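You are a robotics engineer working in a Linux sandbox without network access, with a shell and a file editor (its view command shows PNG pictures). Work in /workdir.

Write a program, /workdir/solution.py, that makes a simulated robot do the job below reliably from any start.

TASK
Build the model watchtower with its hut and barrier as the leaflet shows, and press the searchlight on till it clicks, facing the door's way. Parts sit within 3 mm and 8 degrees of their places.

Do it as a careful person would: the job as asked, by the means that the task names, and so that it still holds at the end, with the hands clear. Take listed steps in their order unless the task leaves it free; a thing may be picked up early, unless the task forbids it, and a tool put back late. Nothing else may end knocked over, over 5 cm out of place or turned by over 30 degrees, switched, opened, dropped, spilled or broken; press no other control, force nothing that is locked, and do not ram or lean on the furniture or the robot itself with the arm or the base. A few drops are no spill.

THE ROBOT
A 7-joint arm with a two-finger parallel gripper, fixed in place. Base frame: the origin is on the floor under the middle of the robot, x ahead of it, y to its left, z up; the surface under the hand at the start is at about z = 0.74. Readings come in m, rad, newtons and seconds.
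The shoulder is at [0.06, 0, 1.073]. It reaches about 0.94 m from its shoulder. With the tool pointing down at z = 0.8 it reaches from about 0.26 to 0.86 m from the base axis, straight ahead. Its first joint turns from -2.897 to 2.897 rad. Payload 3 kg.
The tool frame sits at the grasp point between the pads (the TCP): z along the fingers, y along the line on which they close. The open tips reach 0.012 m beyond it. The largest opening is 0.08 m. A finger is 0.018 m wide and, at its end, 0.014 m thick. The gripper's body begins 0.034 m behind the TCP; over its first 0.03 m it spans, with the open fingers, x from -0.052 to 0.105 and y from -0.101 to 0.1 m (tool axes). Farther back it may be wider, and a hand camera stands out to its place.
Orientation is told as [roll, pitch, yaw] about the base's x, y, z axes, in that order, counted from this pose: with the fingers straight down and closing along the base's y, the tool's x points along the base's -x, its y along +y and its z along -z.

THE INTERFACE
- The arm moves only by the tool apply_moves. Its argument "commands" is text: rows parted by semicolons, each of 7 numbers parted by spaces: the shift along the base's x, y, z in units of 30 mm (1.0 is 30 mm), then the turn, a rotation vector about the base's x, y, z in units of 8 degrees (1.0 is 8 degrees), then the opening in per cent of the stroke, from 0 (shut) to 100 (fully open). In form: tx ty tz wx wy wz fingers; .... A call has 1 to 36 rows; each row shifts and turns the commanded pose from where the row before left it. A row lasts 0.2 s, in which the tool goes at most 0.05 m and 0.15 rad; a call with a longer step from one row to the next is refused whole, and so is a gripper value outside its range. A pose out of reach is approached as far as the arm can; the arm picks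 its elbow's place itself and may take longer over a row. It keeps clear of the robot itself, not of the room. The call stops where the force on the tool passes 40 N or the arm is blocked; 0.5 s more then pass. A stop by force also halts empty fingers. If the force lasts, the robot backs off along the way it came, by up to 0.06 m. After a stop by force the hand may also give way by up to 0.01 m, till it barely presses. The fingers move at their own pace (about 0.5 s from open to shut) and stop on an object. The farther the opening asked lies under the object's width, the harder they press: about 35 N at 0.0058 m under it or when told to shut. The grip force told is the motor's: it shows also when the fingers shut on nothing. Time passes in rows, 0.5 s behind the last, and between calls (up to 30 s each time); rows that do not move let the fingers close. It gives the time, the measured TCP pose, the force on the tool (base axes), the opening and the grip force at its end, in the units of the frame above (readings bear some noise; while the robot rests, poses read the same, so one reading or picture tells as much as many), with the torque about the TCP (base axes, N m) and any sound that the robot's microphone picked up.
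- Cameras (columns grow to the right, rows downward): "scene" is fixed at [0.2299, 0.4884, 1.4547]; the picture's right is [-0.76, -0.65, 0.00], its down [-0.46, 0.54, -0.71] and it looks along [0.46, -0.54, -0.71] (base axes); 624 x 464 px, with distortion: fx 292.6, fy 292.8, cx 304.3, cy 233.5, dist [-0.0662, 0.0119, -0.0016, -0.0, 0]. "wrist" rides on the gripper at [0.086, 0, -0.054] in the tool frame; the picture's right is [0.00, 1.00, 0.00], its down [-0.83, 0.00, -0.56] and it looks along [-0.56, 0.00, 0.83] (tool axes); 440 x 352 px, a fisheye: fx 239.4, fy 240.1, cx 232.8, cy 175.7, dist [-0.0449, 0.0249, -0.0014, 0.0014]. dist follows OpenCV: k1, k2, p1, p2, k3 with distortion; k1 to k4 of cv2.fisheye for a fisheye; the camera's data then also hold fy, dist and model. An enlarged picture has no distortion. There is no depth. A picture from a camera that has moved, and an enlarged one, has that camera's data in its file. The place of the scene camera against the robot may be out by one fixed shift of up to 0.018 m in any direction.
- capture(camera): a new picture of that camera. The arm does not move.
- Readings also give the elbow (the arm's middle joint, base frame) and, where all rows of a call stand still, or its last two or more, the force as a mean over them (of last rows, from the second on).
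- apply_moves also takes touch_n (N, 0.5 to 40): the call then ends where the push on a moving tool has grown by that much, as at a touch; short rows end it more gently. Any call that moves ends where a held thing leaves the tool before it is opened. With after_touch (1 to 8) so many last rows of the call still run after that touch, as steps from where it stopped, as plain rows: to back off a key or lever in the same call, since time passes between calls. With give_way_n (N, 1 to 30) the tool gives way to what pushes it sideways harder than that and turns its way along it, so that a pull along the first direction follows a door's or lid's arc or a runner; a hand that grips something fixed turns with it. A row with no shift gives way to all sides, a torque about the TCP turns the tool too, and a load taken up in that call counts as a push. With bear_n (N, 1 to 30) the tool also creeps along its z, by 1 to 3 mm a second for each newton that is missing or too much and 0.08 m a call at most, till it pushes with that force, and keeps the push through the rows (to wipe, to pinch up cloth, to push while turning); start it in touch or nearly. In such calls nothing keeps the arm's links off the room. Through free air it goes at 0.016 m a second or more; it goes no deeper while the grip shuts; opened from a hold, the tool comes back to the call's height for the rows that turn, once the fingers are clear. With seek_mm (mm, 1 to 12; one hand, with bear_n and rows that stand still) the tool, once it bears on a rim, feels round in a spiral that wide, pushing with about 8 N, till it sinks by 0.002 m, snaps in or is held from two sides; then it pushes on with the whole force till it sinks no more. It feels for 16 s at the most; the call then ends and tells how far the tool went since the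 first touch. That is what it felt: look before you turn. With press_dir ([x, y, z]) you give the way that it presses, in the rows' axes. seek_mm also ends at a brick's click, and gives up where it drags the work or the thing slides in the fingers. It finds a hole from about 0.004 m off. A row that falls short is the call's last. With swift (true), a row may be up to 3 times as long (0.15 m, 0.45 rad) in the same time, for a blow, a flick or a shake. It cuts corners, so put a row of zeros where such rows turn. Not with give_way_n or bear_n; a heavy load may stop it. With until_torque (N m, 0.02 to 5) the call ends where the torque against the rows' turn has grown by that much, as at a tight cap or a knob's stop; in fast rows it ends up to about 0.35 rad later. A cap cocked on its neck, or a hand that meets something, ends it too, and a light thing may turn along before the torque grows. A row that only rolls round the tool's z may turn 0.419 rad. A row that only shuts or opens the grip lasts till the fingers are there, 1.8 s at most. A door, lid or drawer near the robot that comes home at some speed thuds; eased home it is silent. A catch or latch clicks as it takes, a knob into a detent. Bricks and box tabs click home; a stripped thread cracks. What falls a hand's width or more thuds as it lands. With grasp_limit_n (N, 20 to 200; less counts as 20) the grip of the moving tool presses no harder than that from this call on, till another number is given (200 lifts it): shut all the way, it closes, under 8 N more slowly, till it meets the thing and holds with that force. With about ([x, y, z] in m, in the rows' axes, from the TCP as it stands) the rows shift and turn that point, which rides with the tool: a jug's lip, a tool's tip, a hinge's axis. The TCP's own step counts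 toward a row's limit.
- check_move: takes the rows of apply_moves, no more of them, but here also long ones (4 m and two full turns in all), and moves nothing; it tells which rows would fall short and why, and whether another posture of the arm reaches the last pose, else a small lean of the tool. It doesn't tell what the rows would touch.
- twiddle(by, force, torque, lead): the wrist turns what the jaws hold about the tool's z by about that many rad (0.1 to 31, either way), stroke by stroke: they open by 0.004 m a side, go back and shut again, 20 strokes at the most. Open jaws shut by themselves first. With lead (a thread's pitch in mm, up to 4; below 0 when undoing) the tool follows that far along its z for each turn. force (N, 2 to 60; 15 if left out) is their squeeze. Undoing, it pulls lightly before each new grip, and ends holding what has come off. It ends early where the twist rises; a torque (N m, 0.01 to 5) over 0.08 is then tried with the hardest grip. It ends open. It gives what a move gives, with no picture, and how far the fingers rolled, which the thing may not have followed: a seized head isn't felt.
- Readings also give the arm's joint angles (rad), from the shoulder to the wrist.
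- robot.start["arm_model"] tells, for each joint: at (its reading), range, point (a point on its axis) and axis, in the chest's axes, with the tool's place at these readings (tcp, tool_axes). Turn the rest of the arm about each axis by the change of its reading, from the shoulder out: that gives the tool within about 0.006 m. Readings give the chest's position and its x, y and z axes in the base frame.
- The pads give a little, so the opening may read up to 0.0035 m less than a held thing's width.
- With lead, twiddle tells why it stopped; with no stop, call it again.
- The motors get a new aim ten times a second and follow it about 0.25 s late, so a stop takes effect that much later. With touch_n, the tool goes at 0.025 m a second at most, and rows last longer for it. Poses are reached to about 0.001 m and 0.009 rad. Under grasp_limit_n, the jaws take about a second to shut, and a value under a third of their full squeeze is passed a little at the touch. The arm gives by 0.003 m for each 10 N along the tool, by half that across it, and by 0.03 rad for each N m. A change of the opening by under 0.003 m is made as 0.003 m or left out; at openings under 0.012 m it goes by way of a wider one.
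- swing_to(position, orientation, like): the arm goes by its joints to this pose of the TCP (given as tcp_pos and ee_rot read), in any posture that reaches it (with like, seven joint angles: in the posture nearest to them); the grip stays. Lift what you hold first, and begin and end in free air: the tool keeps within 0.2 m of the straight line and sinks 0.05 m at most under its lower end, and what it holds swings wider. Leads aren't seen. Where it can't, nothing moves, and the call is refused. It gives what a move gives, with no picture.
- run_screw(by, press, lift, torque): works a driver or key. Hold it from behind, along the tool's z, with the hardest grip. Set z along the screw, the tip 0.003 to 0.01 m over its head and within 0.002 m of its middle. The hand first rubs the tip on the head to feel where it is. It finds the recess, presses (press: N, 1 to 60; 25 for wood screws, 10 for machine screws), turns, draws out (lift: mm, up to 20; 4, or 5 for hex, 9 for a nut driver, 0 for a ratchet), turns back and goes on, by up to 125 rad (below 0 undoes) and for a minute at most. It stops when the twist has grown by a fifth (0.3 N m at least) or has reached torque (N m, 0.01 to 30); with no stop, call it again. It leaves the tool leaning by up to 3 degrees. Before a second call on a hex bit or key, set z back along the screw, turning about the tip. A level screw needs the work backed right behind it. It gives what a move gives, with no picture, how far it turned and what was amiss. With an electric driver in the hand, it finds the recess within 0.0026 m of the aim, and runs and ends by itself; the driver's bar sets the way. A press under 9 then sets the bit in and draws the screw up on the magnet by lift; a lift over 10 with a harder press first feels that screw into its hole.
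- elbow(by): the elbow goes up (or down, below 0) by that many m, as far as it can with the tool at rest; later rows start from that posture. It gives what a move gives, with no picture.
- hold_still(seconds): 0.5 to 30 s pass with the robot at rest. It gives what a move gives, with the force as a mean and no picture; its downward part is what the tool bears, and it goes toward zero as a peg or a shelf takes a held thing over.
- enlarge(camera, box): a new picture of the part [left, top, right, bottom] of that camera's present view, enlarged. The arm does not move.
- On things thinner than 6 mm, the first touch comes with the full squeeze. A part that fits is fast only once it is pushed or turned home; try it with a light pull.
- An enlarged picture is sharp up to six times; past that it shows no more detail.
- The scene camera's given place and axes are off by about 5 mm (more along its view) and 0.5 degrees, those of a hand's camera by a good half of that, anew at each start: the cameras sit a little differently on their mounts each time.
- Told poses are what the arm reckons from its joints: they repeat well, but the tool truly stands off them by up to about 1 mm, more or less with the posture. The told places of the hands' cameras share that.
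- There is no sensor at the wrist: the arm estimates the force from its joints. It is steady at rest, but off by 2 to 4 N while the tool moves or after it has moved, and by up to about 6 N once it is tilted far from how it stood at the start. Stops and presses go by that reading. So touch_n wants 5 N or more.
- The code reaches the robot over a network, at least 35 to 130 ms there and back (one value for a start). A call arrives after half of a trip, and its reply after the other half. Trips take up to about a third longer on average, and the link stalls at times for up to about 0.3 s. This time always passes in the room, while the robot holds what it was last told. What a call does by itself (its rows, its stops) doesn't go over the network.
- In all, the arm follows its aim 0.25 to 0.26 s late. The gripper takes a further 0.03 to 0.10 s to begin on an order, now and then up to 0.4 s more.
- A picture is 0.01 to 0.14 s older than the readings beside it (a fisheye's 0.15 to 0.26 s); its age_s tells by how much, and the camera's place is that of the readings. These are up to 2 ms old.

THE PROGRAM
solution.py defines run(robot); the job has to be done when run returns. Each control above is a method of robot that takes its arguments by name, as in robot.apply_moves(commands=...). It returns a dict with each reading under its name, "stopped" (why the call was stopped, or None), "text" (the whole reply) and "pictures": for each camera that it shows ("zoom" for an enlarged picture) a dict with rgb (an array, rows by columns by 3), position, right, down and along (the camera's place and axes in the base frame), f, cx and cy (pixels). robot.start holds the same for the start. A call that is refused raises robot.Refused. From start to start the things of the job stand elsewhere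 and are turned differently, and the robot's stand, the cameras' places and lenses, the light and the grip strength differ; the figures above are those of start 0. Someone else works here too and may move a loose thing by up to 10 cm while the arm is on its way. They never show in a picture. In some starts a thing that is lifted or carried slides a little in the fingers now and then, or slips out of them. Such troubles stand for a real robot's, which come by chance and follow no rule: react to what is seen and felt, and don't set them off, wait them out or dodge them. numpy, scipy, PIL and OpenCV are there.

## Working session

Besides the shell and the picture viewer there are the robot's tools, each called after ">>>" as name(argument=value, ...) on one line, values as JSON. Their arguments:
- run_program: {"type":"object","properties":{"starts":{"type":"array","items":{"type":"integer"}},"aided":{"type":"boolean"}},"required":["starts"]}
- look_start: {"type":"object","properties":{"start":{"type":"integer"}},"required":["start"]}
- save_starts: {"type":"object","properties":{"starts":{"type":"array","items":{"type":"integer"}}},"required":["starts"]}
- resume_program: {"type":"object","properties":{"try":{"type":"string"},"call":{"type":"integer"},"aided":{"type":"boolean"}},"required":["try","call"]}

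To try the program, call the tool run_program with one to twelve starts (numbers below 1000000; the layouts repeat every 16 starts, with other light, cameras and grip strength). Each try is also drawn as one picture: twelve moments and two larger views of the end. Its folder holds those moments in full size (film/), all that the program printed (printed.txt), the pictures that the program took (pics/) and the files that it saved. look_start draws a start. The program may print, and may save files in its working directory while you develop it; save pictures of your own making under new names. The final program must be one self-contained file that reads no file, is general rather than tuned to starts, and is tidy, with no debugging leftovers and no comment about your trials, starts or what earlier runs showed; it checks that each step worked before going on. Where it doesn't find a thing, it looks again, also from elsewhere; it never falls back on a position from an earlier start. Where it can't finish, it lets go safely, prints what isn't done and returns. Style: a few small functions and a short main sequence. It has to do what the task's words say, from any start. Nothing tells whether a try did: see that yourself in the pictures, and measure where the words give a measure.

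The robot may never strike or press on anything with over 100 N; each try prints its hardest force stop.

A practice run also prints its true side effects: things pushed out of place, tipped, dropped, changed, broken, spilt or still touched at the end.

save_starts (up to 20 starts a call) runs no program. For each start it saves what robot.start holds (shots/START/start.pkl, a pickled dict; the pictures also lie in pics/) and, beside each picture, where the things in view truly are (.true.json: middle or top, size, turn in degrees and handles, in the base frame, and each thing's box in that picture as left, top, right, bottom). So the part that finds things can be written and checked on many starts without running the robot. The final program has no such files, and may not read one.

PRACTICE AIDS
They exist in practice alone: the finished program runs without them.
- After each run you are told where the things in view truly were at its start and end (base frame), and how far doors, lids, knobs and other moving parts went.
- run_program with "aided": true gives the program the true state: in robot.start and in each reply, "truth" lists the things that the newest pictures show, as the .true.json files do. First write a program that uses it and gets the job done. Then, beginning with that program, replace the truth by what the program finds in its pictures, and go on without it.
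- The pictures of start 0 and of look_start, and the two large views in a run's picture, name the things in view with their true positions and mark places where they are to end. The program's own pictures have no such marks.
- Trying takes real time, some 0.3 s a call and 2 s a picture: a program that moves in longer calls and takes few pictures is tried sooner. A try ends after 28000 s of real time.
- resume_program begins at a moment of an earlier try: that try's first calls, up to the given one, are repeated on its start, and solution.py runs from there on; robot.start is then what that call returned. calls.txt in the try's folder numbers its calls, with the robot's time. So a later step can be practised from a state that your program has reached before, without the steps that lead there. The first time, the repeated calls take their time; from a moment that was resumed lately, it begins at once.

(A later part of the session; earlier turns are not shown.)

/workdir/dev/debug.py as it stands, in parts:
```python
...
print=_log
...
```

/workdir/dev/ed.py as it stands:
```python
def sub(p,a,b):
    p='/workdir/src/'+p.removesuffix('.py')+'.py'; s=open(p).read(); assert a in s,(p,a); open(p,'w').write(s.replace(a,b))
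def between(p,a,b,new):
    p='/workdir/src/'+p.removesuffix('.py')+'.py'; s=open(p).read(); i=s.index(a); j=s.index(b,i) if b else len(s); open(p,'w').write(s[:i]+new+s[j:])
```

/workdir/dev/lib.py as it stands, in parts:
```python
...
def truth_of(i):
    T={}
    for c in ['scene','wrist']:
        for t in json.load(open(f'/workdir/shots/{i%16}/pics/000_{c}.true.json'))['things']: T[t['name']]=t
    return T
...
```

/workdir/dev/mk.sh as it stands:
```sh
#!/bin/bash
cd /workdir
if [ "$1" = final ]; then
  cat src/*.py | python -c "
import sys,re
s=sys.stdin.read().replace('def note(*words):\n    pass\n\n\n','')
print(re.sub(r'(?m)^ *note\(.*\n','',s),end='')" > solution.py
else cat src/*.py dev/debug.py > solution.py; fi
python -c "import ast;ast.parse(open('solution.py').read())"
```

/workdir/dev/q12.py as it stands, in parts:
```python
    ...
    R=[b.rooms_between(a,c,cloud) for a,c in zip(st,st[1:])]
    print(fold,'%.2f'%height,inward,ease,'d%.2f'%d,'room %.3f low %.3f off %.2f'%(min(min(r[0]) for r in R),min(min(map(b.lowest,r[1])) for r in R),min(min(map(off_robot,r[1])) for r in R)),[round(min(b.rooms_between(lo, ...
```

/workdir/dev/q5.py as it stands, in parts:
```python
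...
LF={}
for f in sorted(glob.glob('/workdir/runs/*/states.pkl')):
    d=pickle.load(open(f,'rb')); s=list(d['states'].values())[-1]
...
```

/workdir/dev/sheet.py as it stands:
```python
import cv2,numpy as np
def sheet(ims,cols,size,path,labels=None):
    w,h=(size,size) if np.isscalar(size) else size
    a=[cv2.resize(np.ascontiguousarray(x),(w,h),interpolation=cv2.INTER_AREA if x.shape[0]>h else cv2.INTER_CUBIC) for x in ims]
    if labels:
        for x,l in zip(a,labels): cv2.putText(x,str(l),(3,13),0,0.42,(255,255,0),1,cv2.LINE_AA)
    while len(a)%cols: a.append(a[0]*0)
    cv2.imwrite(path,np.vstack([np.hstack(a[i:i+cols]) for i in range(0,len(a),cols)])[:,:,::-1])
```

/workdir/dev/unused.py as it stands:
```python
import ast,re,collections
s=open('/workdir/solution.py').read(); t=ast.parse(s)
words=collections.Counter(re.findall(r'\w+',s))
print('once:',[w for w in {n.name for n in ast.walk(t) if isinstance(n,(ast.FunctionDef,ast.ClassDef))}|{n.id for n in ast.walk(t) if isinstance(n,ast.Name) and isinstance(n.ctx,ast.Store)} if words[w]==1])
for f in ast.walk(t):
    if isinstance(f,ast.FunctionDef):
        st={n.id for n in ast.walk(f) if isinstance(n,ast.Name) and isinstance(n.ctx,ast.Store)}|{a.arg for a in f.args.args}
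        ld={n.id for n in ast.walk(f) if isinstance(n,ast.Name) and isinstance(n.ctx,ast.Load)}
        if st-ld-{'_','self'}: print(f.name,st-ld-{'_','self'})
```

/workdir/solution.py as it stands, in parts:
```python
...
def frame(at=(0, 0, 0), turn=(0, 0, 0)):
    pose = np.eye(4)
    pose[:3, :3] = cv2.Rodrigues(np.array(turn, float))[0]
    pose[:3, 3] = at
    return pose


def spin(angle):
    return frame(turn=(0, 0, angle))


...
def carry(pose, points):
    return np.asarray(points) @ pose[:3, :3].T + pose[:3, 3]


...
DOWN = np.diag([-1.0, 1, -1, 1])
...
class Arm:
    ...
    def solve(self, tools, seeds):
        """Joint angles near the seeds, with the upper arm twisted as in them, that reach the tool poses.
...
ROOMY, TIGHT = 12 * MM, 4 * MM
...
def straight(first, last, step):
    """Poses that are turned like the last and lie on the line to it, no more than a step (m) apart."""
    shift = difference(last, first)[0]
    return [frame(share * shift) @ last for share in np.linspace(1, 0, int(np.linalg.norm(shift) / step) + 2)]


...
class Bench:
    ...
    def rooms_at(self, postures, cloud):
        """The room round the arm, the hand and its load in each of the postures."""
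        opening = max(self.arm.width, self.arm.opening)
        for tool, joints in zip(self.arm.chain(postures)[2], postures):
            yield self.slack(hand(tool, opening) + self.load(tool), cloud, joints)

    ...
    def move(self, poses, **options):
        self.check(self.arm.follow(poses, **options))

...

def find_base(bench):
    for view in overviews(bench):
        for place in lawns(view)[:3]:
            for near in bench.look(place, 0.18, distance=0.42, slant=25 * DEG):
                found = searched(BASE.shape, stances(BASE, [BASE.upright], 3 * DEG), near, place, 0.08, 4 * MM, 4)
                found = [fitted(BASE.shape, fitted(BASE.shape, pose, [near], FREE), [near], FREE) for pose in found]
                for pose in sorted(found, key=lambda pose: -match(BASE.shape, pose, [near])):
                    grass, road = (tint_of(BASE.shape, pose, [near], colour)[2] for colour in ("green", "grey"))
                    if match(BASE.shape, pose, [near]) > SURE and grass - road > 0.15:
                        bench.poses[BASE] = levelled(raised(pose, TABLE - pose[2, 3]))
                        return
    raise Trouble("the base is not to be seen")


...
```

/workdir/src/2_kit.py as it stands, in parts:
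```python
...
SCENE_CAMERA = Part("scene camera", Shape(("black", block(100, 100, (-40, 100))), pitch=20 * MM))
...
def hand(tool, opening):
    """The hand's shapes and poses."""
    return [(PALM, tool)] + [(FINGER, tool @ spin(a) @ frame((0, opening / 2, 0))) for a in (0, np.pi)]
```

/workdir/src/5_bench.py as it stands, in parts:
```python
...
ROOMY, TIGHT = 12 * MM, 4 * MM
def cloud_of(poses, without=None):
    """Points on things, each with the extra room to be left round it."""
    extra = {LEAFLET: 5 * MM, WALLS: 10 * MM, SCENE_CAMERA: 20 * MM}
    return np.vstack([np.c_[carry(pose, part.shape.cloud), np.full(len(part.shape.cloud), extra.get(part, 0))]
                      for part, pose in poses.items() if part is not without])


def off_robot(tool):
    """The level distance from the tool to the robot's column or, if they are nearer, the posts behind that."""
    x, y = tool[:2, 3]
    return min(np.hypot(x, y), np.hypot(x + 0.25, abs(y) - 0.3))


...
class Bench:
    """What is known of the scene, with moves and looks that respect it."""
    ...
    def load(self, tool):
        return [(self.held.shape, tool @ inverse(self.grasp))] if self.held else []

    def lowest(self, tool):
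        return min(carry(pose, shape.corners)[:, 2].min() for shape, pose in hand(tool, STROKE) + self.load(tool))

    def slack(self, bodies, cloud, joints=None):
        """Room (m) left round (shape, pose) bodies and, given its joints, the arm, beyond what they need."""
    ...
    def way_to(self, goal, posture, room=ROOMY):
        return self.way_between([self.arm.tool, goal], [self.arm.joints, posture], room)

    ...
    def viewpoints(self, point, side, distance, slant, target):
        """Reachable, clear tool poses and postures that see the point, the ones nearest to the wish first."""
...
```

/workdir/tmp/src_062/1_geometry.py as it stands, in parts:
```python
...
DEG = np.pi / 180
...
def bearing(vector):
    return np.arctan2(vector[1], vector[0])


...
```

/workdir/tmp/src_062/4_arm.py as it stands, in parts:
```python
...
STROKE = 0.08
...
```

>>> resume_program(try="061_start259", call=421)

```text
start 259: the program ran to its end; ended at 840 s after 60 calls; force stops 0; side effects: none; picture: runs/066_start259/film.png
truly, at the start (base frame, m): tower base middle [0.652, 0.12, 0.755], turned -92.0 degrees; door storey middle [0.727, -0.03, 0.77], turned -70.0 degrees; slit storey middle [0.645, 0.487, 0.763], turned -103.0 degrees; window storey middle [0.777, 0.083, 0.766], turned 44.0 degrees; tower ledge middle [0.613, 0.269, 0.751], turned -36.0 degrees; lookout cabin middle [0.484, 0.136, 0.762], turned -71.0 degrees; railed roof middle [0.613, -0.032, 0.752], turned -26.0 degrees; door stair middle [0.798, 0.192, 0.749], turned 71.0 degrees; sentry hut middle [0.779, 0.283, 0.764], turned -66.0 degrees; pointed roof middle [0.755, -0.134, 0.751], turned -11.0 degrees; striped barrier middle [0.552, -0.186, 0.752], turned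 26.0 degrees; searchlight middle [0.573, -0.109, 0.75], turned 45.0 degrees
truly, at the end (base frame, m): tower base middle [0.652, 0.12, 0.755], turned -92.0 degrees; door storey middle [0.673, 0.154, 0.792], turned -92.0 degrees; slit storey middle [0.674, 0.155, 0.837], turned -92.0 degrees; window storey middle [0.674, 0.155, 0.878], turned 88.0 degrees; tower ledge middle [0.674, 0.155, 0.908], turned -92.0 degrees; lookout cabin middle [0.674, 0.155, 0.933], turned -92.0 degrees; railed roof middle [0.674, 0.155, 0.959], turned -2.0 degrees; door stair middle [0.639, 0.155, 0.771], turned -92.0 degrees; sentry hut middle [0.678, 0.071, 0.786], turned -93.0 degrees; pointed roof middle [0.678, 0.071, 0.815], turned -2.0 degrees; striped barrier middle [0.609, 0.086, 0.774], turned -93.0 degrees; searchlight middle [0.673, 0.155, 0.979], turned -91.0 degrees
built 11 ['stop:searchlight']
```

```bash
cd /workdir; dev/mk.sh final; cp solution.py tmp/final_067.py; awk 'length>120' solution.py; python dev/unused.py; grep -n "note(\|open(\|truth\|pickle" solution.py; wc -l solution.py; sed -n 1,14p solution.py; sed -n '/def rooms_at/,/def mind_forearm/p' solution.py; sed -n '/^def dragging_from/,/^def seats_of/p' solution.py
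```

```text
once: ['run']
1879 solution.py
"""Builds the model watchtower, leaflet step by leaflet step.

Every part is a small solid model whose edges are fitted to enlarged wrist pictures. A planner picks
grasps and ways that the arm reaches and that keep the hand clear; a part that cannot go to its
place in one grasp is set down and taken anew. Shapes are given in mm, all else in m and rad.
"""
import collections
import contextlib
import copy
import functools
import itertools

import cv2
import numpy as np
    def rooms_at(self, postures, cloud):
        """The room round the arm, the hand and its load in each of the postures."""
        opening = max(self.arm.width, self.arm.opening)
        for tool, joints in zip(self.arm.chain(postures)[2], postures):
            yield self.slack(hand(tool, opening) + self.load(tool), cloud, joints)

    def lifted(self, tool, height, inward):
        """The tool raised till all of the hand is above a height, and drawn toward the robot by a share of that."""
        rise = max(0, height - self.lowest(tool))
        return frame((*(-inward * rise * unit(tool[:2, 3])), rise)) @ tool

    def crossing_clear(self, line, cloud, room):
        """Whether the hand stays high and off the robot, and all has room, in a line of postures."""
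        tools = self.arm.chain(line)[2]
        high = min(map(self.lowest, tools)) > self.floor - 0.012 and min(map(off_robot, tools)) > 0.22
        return high and all(left > room for left in self.rooms_at(line, cloud))

    def leg_clear(self, pose, above, joints, cloud):
        """Whether the straight way over a pose is clear. Only where the arm stands already may it be cramped."""
        rooms = list(self.rooms_at(self.arm.solve(straight(pose, above, 0.015), joints)[0], cloud))
        return min(rooms) > min(rooms[0] - MM, 0) and (rooms[0] > -4 * MM or np.allclose(joints, self.arm.joints))

    def strays(self, line, poses):
        """Whether a line of postures takes the tool nearer to the table's edge than the poses at its ends need."""
        places = np.vstack([poses, self.arm.chain(line)[2]])[:, :3, 3]
        return LEAFLET not in self.poses or self.inland(places).min() < min(0.11, *self.inland(places[:2])) - 0.02

    def way_to(self, goal, posture, room=ROOMY):
        return self.way_between([self.arm.tool, goal], [self.arm.joints, posture], room)

    def way_between(self, poses, ends, room=ROOMY):
        """Poses over two tool poses, as low as leaves the way clear, and joint angles between; or None.

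        A swing aside, and a roomy way for a load, keep over the table.
        """
        cloud = cloud_of(self.obstacles)
        for detour, height, inward in itertools.product(DETOURS, np.arange(self.floor, 1.2, 0.045), (0, 0.6)):
            tools = [self.lifted(tool, height, inward) for tool in poses]
            stations, ease = self.arm.solve(tools, ends)
            if detour.any():
                stations = np.insert(stations, 1, (stations + detour).clip(*(self.arm.limits + [0.1, -0.1]).T), axis=0)
            line = stages_of(stations, 0.04)
            if ease.min() < -0.5 or (detour[0] or self.held and room == ROOMY) and self.strays(line, poses):
                continue
            legs = (self.leg_clear(*leg, cloud) for leg in zip(poses, tools, ends))
            if self.crossing_clear(line, cloud, room) and all(legs):
                return tools, stations
        return None

    def travel(self, goal, posture, way=None):
        """Up, across by the joints, and down to the goal."""
        way = way or self.way_to(goal, posture) or self.way_to(goal, posture, TIGHT)
        if way is None:
            raise Trouble("there is no clear way for the arm")
        (above_start, above_goal), stations = way
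        self.glide(above_start, stations[0])
        if np.abs(self.arm.joints - stations[0]).max() > 0.3:
            (above_start, above_goal), stations = self.way_to(goal, posture) or way
            self.glide(above_start, stations[0])
        stages = stages_of(stations, 1.2)[1:]
        for pose, joints in zip([*self.arm.chain(stages)[2][:-1], above_goal], stages):
            self.check(self.arm.swing(pose, joints))
        self.glide(goal, posture)

    def glide(self, pose, joints):
        """Goes straight to a near pose; with a leaning elbow in short swings, as rows would not keep its lean."""
        if apart(self.arm.tool, pose)[0] < 2 * MM:
            return
        if abs(joints[TWIST]) < 0.4:
            self.move([pose])
        else:
            tools = straight(self.arm.tool, pose, 0.07)[1:]
            for tool, posture in zip(tools, self.arm.solve(tools, joints)[0]):
                self.check(self.arm.swing(tool, posture))

    def mind_forearm(self, goal):
def dragging_from(bench, part, side):
    """A way to pinch a part and to drag it a little away from about this bearing, or None."""
    pose, cloud, others = bench.poses[part], cloud_of(bench.obstacles), cloud_of(bench.obstacles, part)
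    found = pinches(part, pose, side, 50 * MM ** 2 / (1 + bench.impasses[part]))
    joints, ease = bench.arm.postures([tool for tool, _ in found]) if found else ([], np.zeros(0))
    for number in np.flatnonzero(ease > 0.02):
        (tool, width), posture, family = found[number], joints[number], -1 - number
        opening = min(width + 14 * MM, STROKE)
        nears = [backed(tool, way) for way in np.linspace(0, BACK, 4)]
        rooms = (bench.slack(hand(near, opening), cloud, bench.arm.solve([near], posture)[0][0]) for near in nears)
        if bench.failures[part, family] or any(room < 0 for room in rooms) or not approachable(bench, tool, posture):
            continue
        for turn in (0, 30, -30, 60, -60):
            shifts = [frame(carry(spin(side + turn * DEG), (-way, 0, 0))) for way in (0.02, 0.04, 0.06)]
            tools = [shift @ tool for shift in shifts] + [shifts[-1] @ nears[-1]]
            loads = [[(part.shape, raised(shift @ pose, 4 * MM))] for shift in shifts] + [[]]
            ends = bench.arm.solve(tools, posture)[0]
            if all(bench.slack(hand(at, opening) + load, others, end) > 0 for at, load, end in zip(tools, loads, ends)):
                return Carry(inverse(pose) @ tool, width, family, shifts[-1] @ pose, opening, opening,
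                             (posture, ends[-2]), dragged=True)
    return None


def dragging(bench, part):
    """A drag for a part that no true grasp reaches: toward the robot if it is far, or at last away from the model."""
    place, to_model = bench.poses[part][:2, 3], bench.middle(BASE) - bench.middle(part)
    sides = [bearing(place)] if np.hypot(*place) > 0.7 else []
    if bench.impasses[part] and np.linalg.norm(to_model) < 0.22:
        sides += [bearing(to_model) + turn * DEG for turn in (0, 60, -60)]
    return next(filter(None, (dragging_from(bench, part, side) for side in sides)), None)


def seats_of(bench, part, poses):
```

>>> run_program(starts=[272,273,274,275,276,277,278,279,280,281,282,283])

```text
start 272: the program ran to its end; ended at 715 s after 423 calls; force stops 0; side effects: none; picture: runs/067_start272/film.png
truly, at the start (base frame, m): tower base middle [0.659, 0.324, 0.755], turned -87.0 degrees; door storey middle [0.787, 0.382, 0.77], turned 105.0 degrees; slit storey middle [0.783, 0.498, 0.763], turned -30.0 degrees; window storey middle [0.591, 0.113, 0.766], turned -86.0 degrees; tower ledge middle [0.501, 0.142, 0.751], turned -23.0 degrees; lookout cabin middle [0.699, 0.48, 0.762], turned 34.0 degrees; railed roof middle [0.76, 0.163, 0.752], turned -86.0 degrees; door stair middle [0.583, 0.47, 0.749], turned 14.0 degrees; sentry hut middle [0.519, 0.354, 0.764], turned 60.0 degrees; pointed roof middle [0.769, 0.272, 0.751], turned 83.0 degrees; striped barrier middle [0.65, 0.121, 0.752], turned -86.0 degrees; searchlight middle [0.422, 0.04, 0.75], turned -114.0 degrees
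truly, at the end (base frame, m): tower base middle [0.66, 0.324, 0.755], turned -87.0 degrees; door storey middle [0.678, 0.36, 0.792], turned -87.0 degrees; slit storey middle [0.678, 0.36, 0.837], turned 3.0 degrees; window storey middle [0.678, 0.36, 0.878], turned -86.0 degrees; tower ledge middle [0.678, 0.359, 0.908], turned 4.0 degrees; lookout cabin middle [0.678, 0.359, 0.933], turned 4.0 degrees; railed roof middle [0.678, 0.36, 0.959], turned -86.0 degrees; door stair middle [0.643, 0.358, 0.771], turned -87.0 degrees; sentry hut middle [0.69, 0.277, 0.786], turned -87.0 degrees; pointed roof middle [0.69, 0.277, 0.815], turned 93.0 degrees; striped barrier middle [0.62, 0.286, 0.774], turned -87.0 degrees; searchlight middle [0.678, 0.36, 0.979], turned -86.0 degrees
All parts are in place.

start 273: the program ran to its end; ended at 626 s after 391 calls; force stops 0; side effects: none; picture: runs/067_start273/film.png
truly, at the start (base frame, m): tower base middle [0.6, -0.221, 0.755], turned 97.0 degrees; door storey middle [0.598, -0.484, 0.77], turned -69.0 degrees; slit storey middle [0.615, 0.026, 0.763], turned -62.0 degrees; window storey middle [0.396, -0.476, 0.766], turned 55.0 degrees; tower ledge middle [0.773, -0.295, 0.751], turned -127.0 degrees; lookout cabin middle [0.814, 0.005, 0.762], turned -55.0 degrees; railed roof middle [0.355, -0.264, 0.752], turned 141.0 degrees; door stair middle [0.639, -0.387, 0.749], turned -2.0 degrees; sentry hut middle [0.945, -0.072, 0.764], turned 104.0 degrees; pointed roof middle [0.512, -0.342, 0.751], turned -156.0 degrees; striped barrier middle [0.431, -0.382, 0.752], turned -42.0 degrees; searchlight middle [0.432, -0.624, 0.75], turned -7.0 degrees
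truly, at the end (base frame, m): tower base middle [0.601, -0.221, 0.755], turned 97.0 degrees; door storey middle [0.585, -0.258, 0.792], turned 96.0 degrees; slit storey middle [0.585, -0.258, 0.837], turned -84.0 degrees; window storey middle [0.585, -0.258, 0.878], turned 96.0 degrees; tower ledge middle [0.584, -0.258, 0.908], turned -174.0 degrees; lookout cabin middle [0.585, -0.257, 0.933], turned -85.0 degrees; railed roof middle [0.585, -0.257, 0.959], turned -175.0 degrees; door stair middle [0.619, -0.254, 0.771], turned 97.0 degrees; sentry hut middle [0.568, -0.177, 0.786], turned 97.0 degrees; pointed roof middle [0.568, -0.177, 0.815], turned -174.0 degrees; striped barrier middle [0.638, -0.182, 0.774], turned 96.0 degrees; searchlight middle [0.585, -0.257, 0.979], turned 95.0 degrees; leaflet middle [0.833, -0.48, 0.873], turned -135.0 degrees
All parts are in place.

start 274: the program ran to its end; ended at 937 s after 571 calls; force stops 0; side effects: none; picture: runs/067_start274/film.png
truly, at the start (base frame, m): tower base middle [0.476, 0.517, 0.755], turned -50.0 degrees; door storey middle [0.824, 0.329, 0.77], turned -14.0 degrees; slit storey middle [0.305, 0.764, 0.763], turned 115.0 degrees; window storey middle [0.432, 0.366, 0.766], turned -159.0 degrees; tower ledge middle [0.34, 0.381, 0.751], turned 47.0 degrees; lookout cabin middle [0.243, 0.538, 0.762], turned 165.0 degrees; railed roof middle [0.524, 0.646, 0.752], turned 138.0 degrees; door stair middle [0.329, 0.51, 0.749], turned -121.0 degrees; sentry hut middle [0.387, 0.717, 0.764], turned 96.0 degrees; pointed roof middle [0.616, 0.382, 0.751], turned 111.0 degrees; striped barrier middle [0.592, 0.219, 0.752], turned 164.0 degrees; searchlight middle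 [0.79, 0.463, 0.75], turned 51.0 degrees
truly, at the end (base frame, m): tower base middle [0.475, 0.517, 0.755], turned -50.0 degrees; door storey middle [0.468, 0.557, 0.792], turned -50.0 degrees; slit storey middle [0.468, 0.557, 0.837], turned 130.0 degrees; window storey middle [0.469, 0.558, 0.878], turned -140.0 degrees; tower ledge middle [0.469, 0.558, 0.908], turned 40.0 degrees; lookout cabin middle [0.468, 0.558, 0.933], turned 129.0 degrees; railed roof middle [0.468, 0.558, 0.959], turned 129.0 degrees; door stair middle [0.442, 0.535, 0.771], turned -50.0 degrees; sentry hut middle [0.528, 0.498, 0.786], turned -50.0 degrees; pointed roof middle [0.528, 0.498, 0.815], turned 130.0 degrees; striped barrier middle [0.465, 0.463, 0.774], turned -50.0 degrees; searchlight middle [0.468, 0.558, 0.979], turned -51.0 degrees
All parts are in place.

start 275: the program ran to its end; ended at 761 s after 453 calls; force stops 0; side effects: none; picture: runs/067_start275/film.png
truly, at the start (base frame, m): tower base middle [0.652, 0.12, 0.755], turned -92.0 degrees; door storey middle [0.727, -0.03, 0.77], turned -70.0 degrees; slit storey middle [0.645, 0.487, 0.763], turned -103.0 degrees; window storey middle [0.777, 0.083, 0.766], turned 44.0 degrees; tower ledge middle [0.613, 0.269, 0.751], turned -36.0 degrees; lookout cabin middle [0.484, 0.136, 0.762], turned -71.0 degrees; railed roof middle [0.613, -0.032, 0.752], turned -26.0 degrees; door stair middle [0.798, 0.192, 0.749], turned 71.0 degrees; sentry hut middle [0.779, 0.283, 0.764], turned -66.0 degrees; pointed roof middle [0.755, -0.134, 0.751], turned -11.0 degrees; striped barrier middle [0.552, -0.186, 0.752], turned 26.0 degrees; searchlight middle [0.573, -0.109, 0.75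], turned 45.0 degrees
truly, at the end (base frame, m): tower base middle [0.652, 0.12, 0.755], turned -92.0 degrees; door storey middle [0.674, 0.154, 0.792], turned -92.0 degrees; slit storey middle [0.674, 0.154, 0.837], turned -92.0 degrees; window storey middle [0.674, 0.154, 0.878], turned 87.0 degrees; tower ledge middle [0.674, 0.155, 0.908], turned -93.0 degrees; lookout cabin middle [0.674, 0.155, 0.933], turned -93.0 degrees; railed roof middle [0.674, 0.155, 0.959], turned -93.0 degrees; door stair middle [0.639, 0.155, 0.771], turned -92.0 degrees; sentry hut middle [0.678, 0.071, 0.786], turned -92.0 degrees; pointed roof middle [0.678, 0.071, 0.815], turned -1.0 degrees; striped barrier middle [0.609, 0.086, 0.774], turned -92.0 degrees; searchlight middle [0.673, 0.155, 0.979], turned -93.0 degrees
Trying anew: the sentry hut left the fingers.
Trying anew: the railed roof left the fingers.
All parts are in place.

start 276: the program ran to its end; ended at 664 s after 405 calls; force stops 0; side effects: none; picture: runs/067_start276/film.png
truly, at the start (base frame, m): tower base middle [0.308, 0.567, 0.755], turned -44.0 degrees; door storey middle [0.433, 0.36, 0.77], turned 74.0 degrees; slit storey middle [0.019, 0.696, 0.763], turned 137.0 degrees; window storey middle [0.592, 0.432, 0.766], turned 139.0 degrees; tower ledge middle [0.264, 0.844, 0.751], turned 122.0 degrees; lookout cabin middle [0.143, 0.615, 0.762], turned -93.0 degrees; railed roof middle [0.475, 0.584, 0.752], turned 97.0 degrees; door stair middle [0.046, 0.803, 0.749], turned 76.0 degrees; sentry hut middle [0.354, 0.765, 0.764], turned 139.0 degrees; pointed roof middle [0.393, 0.645, 0.751], turned -136.0 degrees; striped barrier middle [0.545, 0.537,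 0.752], turned 37.0 degrees; searchlight middle [0.497, 0.439, 0.75], turned -151.0 degrees
truly, at the end (base frame, m): tower base middle [0.308, 0.567, 0.755], turned -44.0 degrees; door storey middle [0.297, 0.606, 0.792], turned -44.0 degrees; slit storey middle [0.297, 0.607, 0.837], turned 135.0 degrees; window storey middle [0.297, 0.607, 0.878], turned 135.0 degrees; tower ledge middle [0.297, 0.607, 0.908], turned 135.0 degrees; lookout cabin middle [0.297, 0.608, 0.933], turned -45.0 degrees; railed roof middle [0.297, 0.608, 0.959], turned 135.0 degrees; door stair middle [0.272, 0.581, 0.771], turned -44.0 degrees; sentry hut middle [0.362, 0.554, 0.786], turned -44.0 degrees; pointed roof middle [0.362, 0.554, 0.815], turned -134.0 degrees; striped barrier middle [0.304, 0.513, 0.774], turned -46.0 degrees; searchlight middle [0.297, 0.608, 0.979], turned -45.0 degrees
All parts are in place.

start 277: the program ran to its end; ended at 657 s after 399 calls; force stops 0; side effects: none; picture: runs/067_start277/film.png
truly, at the start (base frame, m): tower base middle [0.598, 0.182, 0.755], turned -24.0 degrees; door storey middle [0.661, -0.003, 0.77], turned 12.0 degrees; slit storey middle [0.423, 0.261, 0.763], turned -128.0 degrees; window storey middle [0.618, -0.113, 0.766], turned -104.0 degrees; tower ledge middle [0.598, 0.387, 0.751], turned -57.0 degrees; lookout cabin middle [0.563, 0.498, 0.762], turned 91.0 degrees; railed roof middle [0.524, -0.099, 0.752], turned 80.0 degrees; door stair middle [0.572, 0.313, 0.749], turned -117.0 degrees; sentry hut middle [0.801, 0.426, 0.764], turned 103.0 degrees; pointed roof middle [0.57, -0.013, 0.751], turned 52.0 degrees; striped barrier middle [0.759, 0.137, 0.752], turned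 -96.0 degrees; searchlight middle [0.665, 0.06, 0.75], turned -73.0 degrees
truly, at the end (base frame, m): tower base middle [0.598, 0.182, 0.755], turned -24.0 degrees; door storey middle [0.574, 0.215, 0.792], turned -24.0 degrees; slit storey middle [0.574, 0.215, 0.837], turned 156.0 degrees; window storey middle [0.575, 0.215, 0.878], turned -114.0 degrees; tower ledge middle [0.575, 0.215, 0.908], turned -114.0 degrees; lookout cabin middle [0.575, 0.215, 0.933], turned 66.0 degrees; railed roof middle [0.575, 0.215, 0.959], turned 156.0 degrees; door stair middle [0.56, 0.183, 0.771], turned -23.0 degrees; sentry hut middle [0.653, 0.189, 0.786], turned -24.0 degrees; pointed roof middle [0.653, 0.189, 0.815], turned -24.0 degrees; striped barrier middle [0.614, 0.13, 0.774], turned -24.0 degrees; searchlight middle [0.575, 0.214, 0.979], turned -23.0 degrees
Trying anew: the slit storey is not where it was.
All parts are in place.

start 278: the program ran to its end; ended at 887 s after 527 calls; force stops 0; side effects: none; picture: runs/067_start278/film.png
truly, at the start (base frame, m): tower base middle [0.532, 0.447, 0.755], turned 105.0 degrees; door storey middle [0.65, 0.035, 0.77], turned 173.0 degrees; slit storey middle [0.676, 0.47, 0.763], turned 56.0 degrees; window storey middle [0.659, -0.054, 0.766], turned 13.0 degrees; tower ledge middle [0.74, 0.281, 0.751], turned -62.0 degrees; lookout cabin middle [0.648, 0.635, 0.762], turned 143.0 degrees; railed roof middle [0.788, 0.055, 0.752], turned 137.0 degrees; door stair middle [0.723, 0.569, 0.749], turned -100.0 degrees; sentry hut middle [0.523, 0.591, 0.764], turned 82.0 degrees; pointed roof middle [0.709, 0.372, 0.751], turned -121.0 degrees; striped barrier middle [0.62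, 0.268, 0.752], turned 146.0 degrees; searchlight middle [0.458, 0.191, 0.75], turned 177.0 degrees
truly, at the end (base frame, m): tower base middle [0.532, 0.448, 0.755], turned 105.0 degrees; door storey middle [0.522, 0.409, 0.792], turned 105.0 degrees; slit storey middle [0.522, 0.409, 0.837], turned 15.0 degrees; window storey middle [0.522, 0.41, 0.878], turned 105.0 degrees; tower ledge middle [0.522, 0.41, 0.908], turned -75.0 degrees; lookout cabin middle [0.522, 0.41, 0.933], turned 105.0 degrees; railed roof middle [0.523, 0.41, 0.959], turned -165.0 degrees; door stair middle [0.555, 0.418, 0.771], turned 105.0 degrees; sentry hut middle [0.492, 0.486, 0.786], turned 105.0 degrees; pointed roof middle [0.492, 0.486, 0.815], turned -75.0 degrees; striped barrier middle [0.563, 0.492, 0.774], turned 105.0 degrees; searchlight middle [0.523, 0.411, 0.979], turned 105.0 degrees; leaflet middle [0.929, 0.35, 0.873], turned -90.0 degrees
Trying anew: the lookout cabin left the fingers.
All parts are in place.

start 279: the program ran to its end; ended at 704 s after 421 calls; force stops 0; side effects: none; picture: runs/067_start279/film.png
truly, at the start (base frame, m): tower base middle [0.516, 0.029, 0.755], turned -43.0 degrees; door storey middle [0.84, -0.1, 0.77], turned 132.0 degrees; slit storey middle [0.779, 0.286, 0.763], turned 112.0 degrees; window storey middle [0.731, 0.116, 0.766], turned -4.0 degrees; tower ledge middle [0.505, 0.243, 0.751], turned 135.0 degrees; lookout cabin middle [0.647, 0.196, 0.762], turned -151.0 degrees; railed roof middle [0.485, -0.147, 0.752], turned 68.0 degrees; door stair middle [0.623, 0.366, 0.749], turned -171.0 degrees; sentry hut middle [0.754, 0.191, 0.764], turned -127.0 degrees; pointed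 roof middle [0.716, -0.032, 0.751], turned 132.0 degrees; striped barrier middle [0.699, -0.249, 0.752], turned -125.0 degrees; searchlight middle [0.744, 0.05, 0.75], turned -101.0 degrees
truly, at the end (base frame, m): tower base middle [0.516, 0.028, 0.755], turned -44.0 degrees; door storey middle [0.504, 0.067, 0.792], turned -43.0 degrees; slit storey middle [0.504, 0.067, 0.837], turned 137.0 degrees; window storey middle [0.504, 0.067, 0.878], turned 47.0 degrees; tower ledge middle [0.504, 0.067, 0.908], turned 47.0 degrees; lookout cabin middle [0.504, 0.067, 0.933], turned -133.0 degrees; railed roof middle [0.503, 0.067, 0.959], turned 47.0 degrees; door stair middle [0.481, 0.042, 0.771], turned -43.0 degrees; sentry hut middle [0.57, 0.016, 0.786], turned -44.0 degrees; pointed roof middle [0.57, 0.016, 0.815], turned 136.0 degrees; striped barrier middle [0.512, -0.026, 0.774], turned -44.0 degrees; searchlight middle [0.503, 0.067, 0.979], turned -43.0 degrees
All parts are in place.

start 280: the program ran to its end; ended at 639 s after 392 calls; force stops 0; side effects: none; picture: runs/067_start280/film.png
truly, at the start (base frame, m): tower base middle [0.624, 0.146, 0.755], turned -4.0 degrees; door storey middle [0.388, -0.013, 0.77], turned -176.0 degrees; slit storey middle [0.564, 0.476, 0.763], turned -6.0 degrees; window storey middle [0.71, 0.004, 0.766], turned 119.0 degrees; tower ledge middle [0.529, 0.327, 0.751], turned 59.0 degrees; lookout cabin middle [0.727, 0.281, 0.762], turned -3.0 degrees; railed roof middle [0.768, 0.188, 0.752], turned -12.0 degrees; door stair middle [0.785, 0.452, 0.749], turned 96.0 degrees; sentry hut middle [0.636, 0.33, 0.764], turned 42.0 degrees; pointed roof middle [0.766, -0.108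, 0.751], turned 88.0 degrees; striped barrier middle [0.507, -0.07, 0.752], turned -70.0 degrees; searchlight middle [0.584, -0.001, 0.75], turned -129.0 degrees
truly, at the end (base frame, m): tower base middle [0.624, 0.146, 0.755], turned -4.0 degrees; door storey middle [0.591, 0.169, 0.792], turned -4.0 degrees; slit storey middle [0.591, 0.169, 0.837], turned -4.0 degrees; window storey middle [0.591, 0.169, 0.878], turned 176.0 degrees; tower ledge middle [0.592, 0.169, 0.908], turned 86.0 degrees; lookout cabin middle [0.592, 0.169, 0.933], turned -5.0 degrees; railed roof middle [0.592, 0.169, 0.959], turned -5.0 degrees; door stair middle [0.588, 0.134, 0.771], turned -4.0 degrees; sentry hut middle [0.675, 0.17, 0.786], turned -4.0 degrees; pointed roof middle [0.675, 0.17, 0.815], turned 86.0 degrees; striped barrier middle [0.656, 0.101, 0.774], turned -4.0 degrees; searchlight middle [0.592, 0.169, 0.979], turned -5.0 degrees; leaflet middle [0.924, 0.167, 0.873], turned -92.0 degrees
All parts are in place.

start 281: the program ran to its end; ended at 845 s after 487 calls; force stops 0; side effects: none; picture: runs/067_start281/film.png
truly, at the start (base frame, m): tower base middle [0.495, 0.209, 0.755], turned -165.0 degrees; door storey middle [0.418, -0.017, 0.77], turned -19.0 degrees; slit storey middle [0.639, 0.188, 0.763], turned 102.0 degrees; window storey middle [0.739, 0.131, 0.766], turned -78.0 degrees; tower ledge middle [0.732, 0.228, 0.751], turned -88.0 degrees; lookout cabin middle [0.563, 0.424, 0.762], turned 27.0 degrees; railed roof middle [0.658, 0.072, 0.752], turned 180.0 degrees; door stair middle [0.743, 0.542, 0.749], turned -175.0 degrees; sentry hut middle [0.673, 0.564, 0.764], turned 41.0 degrees; pointed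 roof middle [0.779, -0.076, 0.751], turned 52.0 degrees; striped barrier middle [0.572, -0.073, 0.752], turned 9.0 degrees; searchlight middle [0.587, 0.037, 0.75], turned 72.0 degrees
truly, at the end (base frame, m): tower base middle [0.495, 0.209, 0.755], turned -165.0 degrees; door storey middle [0.534, 0.199, 0.792], turned -164.0 degrees; slit storey middle [0.534, 0.199, 0.837], turned 106.0 degrees; window storey middle [0.534, 0.199, 0.878], turned -74.0 degrees; tower ledge middle [0.534, 0.199, 0.908], turned -74.0 degrees; lookout cabin middle [0.533, 0.198, 0.933], turned 16.0 degrees; railed roof middle [0.533, 0.199, 0.959], turned -164.0 degrees; door stair middle [0.525, 0.233, 0.771], turned -164.0 degrees; sentry hut middle [0.456, 0.169, 0.786], turned -164.0 degrees; pointed roof middle [0.456, 0.169, 0.815], turned -164.0 degrees; striped barrier middle [0.45, 0.24, 0.774], turned -165.0 degrees; searchlight middle [0.533, 0.199, 0.979], turned -164.0 degrees
Trying anew: the pointed roof is not where it was.
All parts are in place.

start 282: the program ran to its end; ended at 834 s after 498 calls; force stops 0; side effects: none; picture: runs/067_start282/film.png
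truly, at the start (base frame, m): tower base middle [0.594, 0.236, 0.755], turned -1.0 degrees; door storey middle [0.751, 0.059, 0.77], turned 43.0 degrees; slit storey middle [0.532, 0.418, 0.763], turned -10.0 degrees; window storey middle [0.651, 0.117, 0.766], turned -11.0 degrees; tower ledge middle [0.721, 0.441, 0.751], turned -94.0 degrees; lookout cabin middle [0.756, 0.353, 0.762], turned 80.0 degrees; railed roof middle [0.492, -0.088, 0.752], turned 145.0 degrees; door stair middle [0.504, 0.355, 0.749], turned -41.0 degrees; sentry hut middle [0.635, 0.553, 0.764], turned 173.0 degrees; pointed roof middle [0.885, -0.031, 0.751], turned -167.0 degrees; striped barrier middle [0.595, -0.045, 0.752], turned 175.0 degrees; searchlight middle [0.685, -0.083, 0.75], turned 69.0 degrees
truly, at the end (base frame, m): tower base middle [0.594, 0.236, 0.755], turned -1.0 degrees; door storey middle [0.56, 0.258, 0.792], turned -2.0 degrees; slit storey middle [0.56, 0.258, 0.837], turned -2.0 degrees; window storey middle [0.56, 0.258, 0.878], turned -2.0 degrees; tower ledge middle [0.56, 0.258, 0.908], turned -92.0 degrees; lookout cabin middle [0.56, 0.258, 0.933], turned 88.0 degrees; railed roof middle [0.56, 0.258, 0.959], turned 178.0 degrees; door stair middle [0.559, 0.223, 0.771], turned -2.0 degrees; sentry hut middle [0.643, 0.263, 0.786], turned -1.0 degrees; pointed roof middle [0.644, 0.264, 0.815], turned -92.0 degrees; striped barrier middle [0.628, 0.193, 0.774], turned -1.0 degrees; searchlight middle [0.56, 0.258, 0.979], turned -2.0 degrees
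Trying anew: the sentry hut is not where it was.
Trying anew: the sentry hut left the fingers.
All parts are in place.

start 283: the program ran to its end; ended at 0 s after 1 calls; force stops 0; side effects: none; picture: runs/067_start283/film.png
truly, at the start (base frame, m): tower base middle [0.729, 0.183, 0.755], turned -90.0 degrees; door storey middle [0.565, -0.144, 0.77], turned -94.0 degrees; slit storey middle [0.563, 0.452, 0.763], turned 146.0 degrees; window storey middle [0.599, 0.092, 0.766], turned -8.0 degrees; tower ledge middle [0.528, 0.338, 0.751], turned -58.0 degrees; lookout cabin middle [0.76, 0.355, 0.762], turned -94.0 degrees; railed roof middle [0.704, 0.016, 0.752], turned -120.0 degrees; door stair middle [0.751, 0.467, 0.749], turned -28.0 degrees; sentry hut middle [0.572, 0.209, 0.764], turned -122.0 degrees; pointed roof middle [0.547, -0.073, 0.751], turned -114.0 degrees; striped barrier middle [0.473, 0.04, 0.752], turned -29.0 degrees; searchlight middle [0.651, -0.164, 0.75], turned 127.0 degrees
truly, at the end (base frame, m): tower base middle [0.729, 0.183, 0.755], turned -90.0 degrees; door storey middle [0.565, -0.144, 0.77], turned -94.0 degrees; slit storey middle [0.563, 0.452, 0.763], turned 146.0 degrees; window storey middle [0.599, 0.092, 0.766], turned -8.0 degrees; tower ledge middle [0.528, 0.338, 0.751], turned -58.0 degrees; lookout cabin middle [0.76, 0.355, 0.762], turned -94.0 degrees; railed roof middle [0.704, 0.016, 0.752], turned -120.0 degrees; door stair middle [0.751, 0.467, 0.749], turned -28.0 degrees; sentry hut middle [0.572, 0.209, 0.764], turned -122.0 degrees; pointed roof middle [0.547, -0.073, 0.751], turned -114.0 degrees; striped barrier middle [0.473, 0.04, 0.752], turned -29.0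 degrees; searchlight middle [0.651, -0.164, 0.75], turned 127.0 degrees
Giving up: the base is not to be seen.
Not in place: sentry hut, door storey, pointed roof, slit storey, door stair, window storey, striped barrier, tower ledge, lookout cabin, railed roof, searchlight.
```

>>> save_starts(starts=[283])

```text
shots/283: start.pkl, pics/000_scene.true.json, pics/000_wrist.true.json
```

```bash
cd /workdir; ls runs/067_start283/pics shots | head -40 | tr '\n' ' '; cat > tmp/m1.py <<'E'
import sys; sys.path.insert(0,'/workdir/dev')
from lib import *
np.set_printoptions(precision=3)
class R: start=pickle.load(open('/workdir/shots/283/start.pkl','rb'))
b=Bench(R); cloud=cloud_of(b.obstacles)
print('cam',b.poses[SCENE_CAMERA][:3,3],'tool',b.arm.tool[:3,3],b.arm.joints,'low',b.lowest(b.arm.tool),b.floor,'off',off_robot(b.arm.tool))
print('hand',b.slack(hand(b.arm.tool,STROKE),cloud),'arm',b.slack([],cloud,b.arm.joints))
place=np.array([.729,.183,.762])
for tool,q in itertools.islice(b.viewpoints(place,bearing(place),.42,25*DEG,None),5):
    print(tool[:3,3],q,b.way_to(tool,q) is not None,b.way_to(tool,q,TIGHT) is not None)
E
OMP_NUM_THREADS=1 python tmp/m1.py; SRC=/workdir/tmp/src_057 OMP_NUM_THREADS=1 python tmp/m1.py
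```

```text
runs/067_start283/pics: 000_scene.json 000_scene.png 000_wrist.json 000_wrist.png 001_zoom.json 001_zoom.png  shots: 0 1 10 11 12 13 14 15 2 230 283 3 4 400 401 402 403 404 405 406 407 408 409 410 411 412 413 414 415 416 417 cam [0.407 0.494 1.29 ] tool [0.361 0.428 1.024] [ 0.955 -0.021  0.002  2.22   0.     0.942  0.958] low 1.0123 1.02 off 0.5594159901182661
hand 0.031400000000000025 arm -0.06574846852632756
[0.637 0.16  1.084] [0.27  0.175 0.    1.798 0.001 1.221 0.023] False False
[0.635 0.193 1.084] [0.318 0.195 0.    1.772 0.022 1.223 0.411] False False
[0.65  0.13  1.084] [ 0.222  0.191  0.     1.778 -0.021  1.222 -0.367] False False
[0.704 0.177 1.097] [0.266 0.592 0.    1.113 0.005 1.698 0.019] False False
[0.574 0.144 1.057] [ 0.275 -0.099  0.     2.267 -0.007  0.817  0.031] False False
cam [0.407 0.494 1.29 ] tool [0.361 0.428 1.024] [ 0.955 -0.021  0.002  2.22   0.     0.942  0.958] low 1.0123 1.02 off 0.5594159901182661
hand 0.031400000000000025 arm -0.06574846852632756
[0.637 0.16  1.084] [0.27  0.175 0.    1.798 0.001 1.221 0.023] False False
[0.635 0.193 1.084] [0.318 0.195 0.    1.772 0.022 1.223 0.411] False False
[0.65  0.13  1.084] [ 0.222  0.191  0.     1.778 -0.021  1.222 -0.367] False False
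[0.704 0.177 1.097] [0.266 0.592 0.    1.113 0.005 1.698 0.019] False False
[0.574 0.144 1.057] [ 0.275 -0.099  0.     2.267 -0.007  0.817  0.031] False False
```

View /workdir/runs/067_start283/film.png

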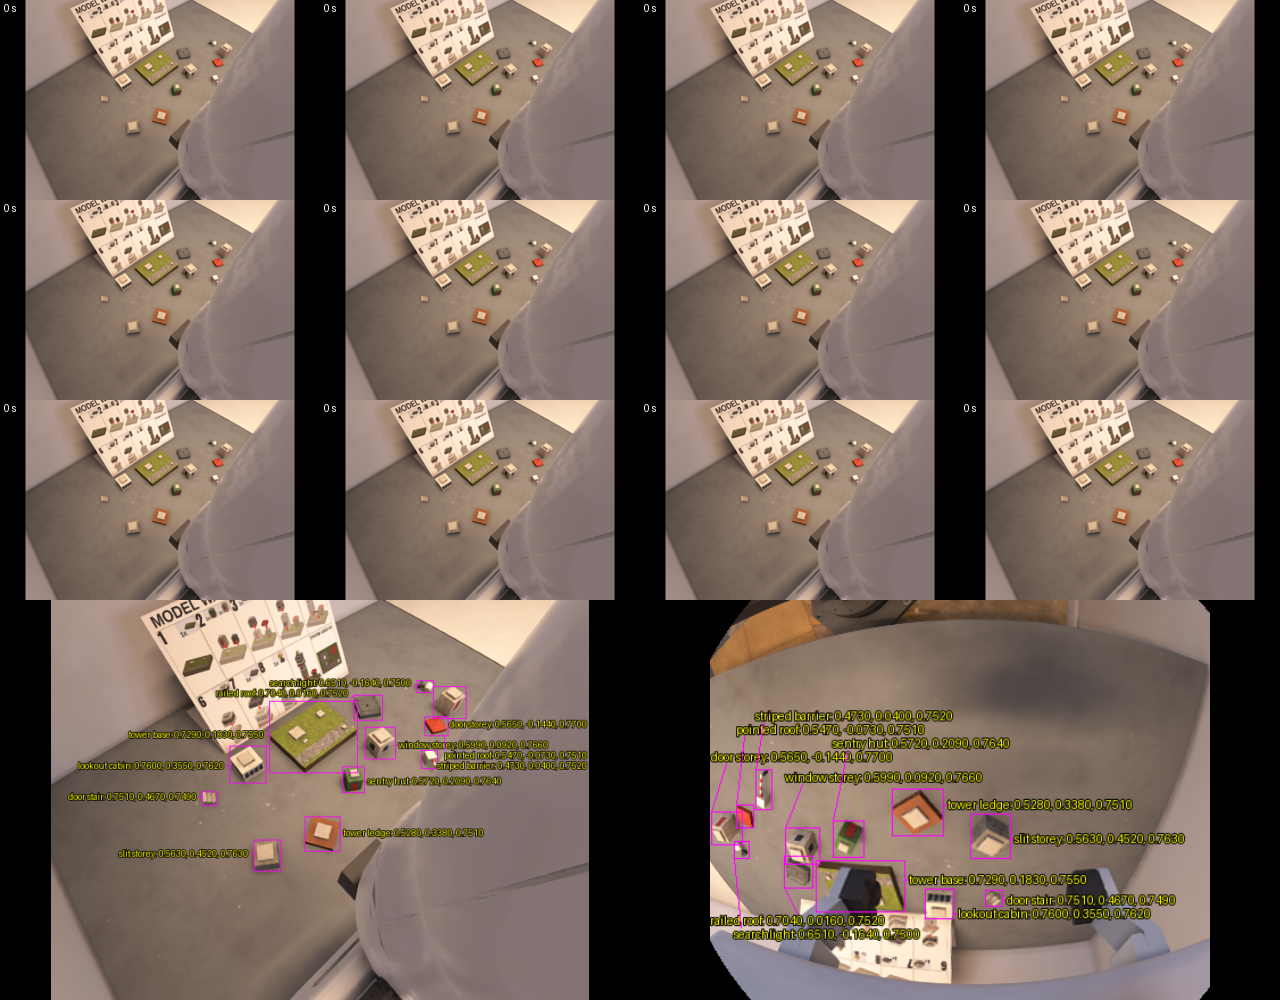

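```bash
cd /workdir; cat > tmp/e.py <<'E'
import sys; sys.path.insert(0,'/workdir/dev')
from ed import *
sub('5_bench','''    def mind_forearm(''','''    def make_room(self):
        """If the arm starts too near the scene camera for any way to begin, shifts the hand level to the freer side."""
        tool, joints, cloud = self.arm.tool, self.arm.joints, cloud_of(self.obstacles)
        if self.slack(hand(tool, STROKE), cloud, joints) < 2.5 * ROOMY:
            goals = [frame(carry(spin(bearing(tool[:, 3]) + turn * DEG), (-0.15, 0, 0))) @ tool
                     for turn in range(-90, 91, 30)]
            rooms = [sum(self.rooms_at(self.arm.solve(straight(tool, goal, 0.016), joints)[0], cloud)) for goal in goals]
            with contextlib.suppress(FellShort):
                self.move([goals[np.argmax(rooms)]])

    def mind_forearm(''')
sub('5_bench','''            rooms = [sum(self.rooms_at(self.arm.solve(straight(tool, goal, 0.016), joints)[0], cloud)) for goal in goals]
''','''            lines = [self.arm.solve(straight(tool, goal, 0.016), joints)[0] for goal in goals]
''')
sub('5_bench','goals[np.argmax(rooms)]','goals[np.argmax([sum(self.rooms_at(line, cloud)) for line in lines])]')
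sub('8_build','''        find_base(bench)
''','''        bench.make_room()
        find_base(bench)
''')
E
python tmp/e.py; dev/mk.sh final; awk 'length>120' solution.py; cat > tmp/m2.py <<'E'
import sys; sys.path.insert(0,'/workdir/dev')
from lib import *
np.set_printoptions(precision=2)
S={int(f.split('/')[-2]):(f,None) for f in glob.glob('/workdir/shots/*/start.pkl')}
for f in glob.glob('/workdir/runs/*/states.pkl'): S.setdefault(int(f.split('/')[-2].split('start')[1]),(f,'start'))
def put(b,t):
    q,e=b.arm.solve([t],b.arm.joints); q=q[0]
    b.arm.state=dict(b.arm.state,**{'joint angles':q,'tcp_pos':t[:3,3],'ee_rot':Rotation.from_matrix((t@DOWN)[:3,:3]).as_euler('xyz')})
n=0
for i,(f,k) in sorted(S.items()):
    d=pickle.load(open(f,'rb')); d=d[k] if k else d
    class R: start=d
    b=Bench(R); cloud=cloud_of(b.obstacles); s=b.slack(hand(b.arm.tool,STROKE),cloud,b.arm.joints); t0=b.arm.tool; n+=1
    b.move=lambda poses:put(b,poses[-1]); b.make_room(); s2=b.slack(hand(b.arm.tool,STROKE),cloud,b.arm.joints)
    place=np.array(truth_of(i)['tower base']['centre'])
    ways=[b.way_to(t,q) is not None for t,q in itertools.islice(b.viewpoints(place,bearing(place),.42,25*DEG,None),5)]
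    if s<.045 or not all(ways): print(i,'cam',b.poses[SCENE_CAMERA][:3,3],'slack %.0f -> %.0f'%(s*1e3,s2*1e3),t0[:3,3],b.arm.tool[:3,3],'off %.2f'%off_robot(b.arm.tool),ways,flush=True)
print(n)
E
OMP_NUM_THREADS=1 timeout 570 python tmp/m2.py
```

```text
141 cam [0.22 0.65 1.45] slack 50 -> 50 [0.06 0.45 1.09] [0.06 0.45 1.09] off 0.35 [True, True, True, False, True]
283 cam [0.41 0.49 1.29] slack -66 -> 50 [0.36 0.43 1.02] [0.33 0.28 1.02] off 0.44 [True, True, True, True, True]
136
```

```bash
cd /workdir && dev/mk.sh final && OMP_NUM_THREADS=1 python dev/unused.py; wc solution.py; awk 'length>120' solution.py | wc -l; grep -n "note(" solution.py | head; diff tmp/final_067.py solution.py
```

```text
once: ['run']
 1890 12008 96208 solution.py
0
918a919,928
>     def make_room(self):
>         """If the arm starts too near the scene camera for any way to begin, shifts the hand level to the freer side."""
>         tool, joints, cloud = self.arm.tool, self.arm.joints, cloud_of(self.obstacles)
>         if self.slack(hand(tool, STROKE), cloud, joints) < 2.5 * ROOMY:
>             goals = [frame(carry(spin(bearing(tool[:, 3]) + turn * DEG), (-0.15, 0, 0))) @ tool
>                      for turn in range(-90, 91, 30)]
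>             lines = [self.arm.solve(straight(tool, goal, 0.016), joints)[0] for goal in goals]
>             with contextlib.suppress(FellShort):
>                 self.move([goals[np.argmax([sum(self.rooms_at(line, cloud)) for line in lines])]])
> 
1866a1877
>         bench.make_room()
```

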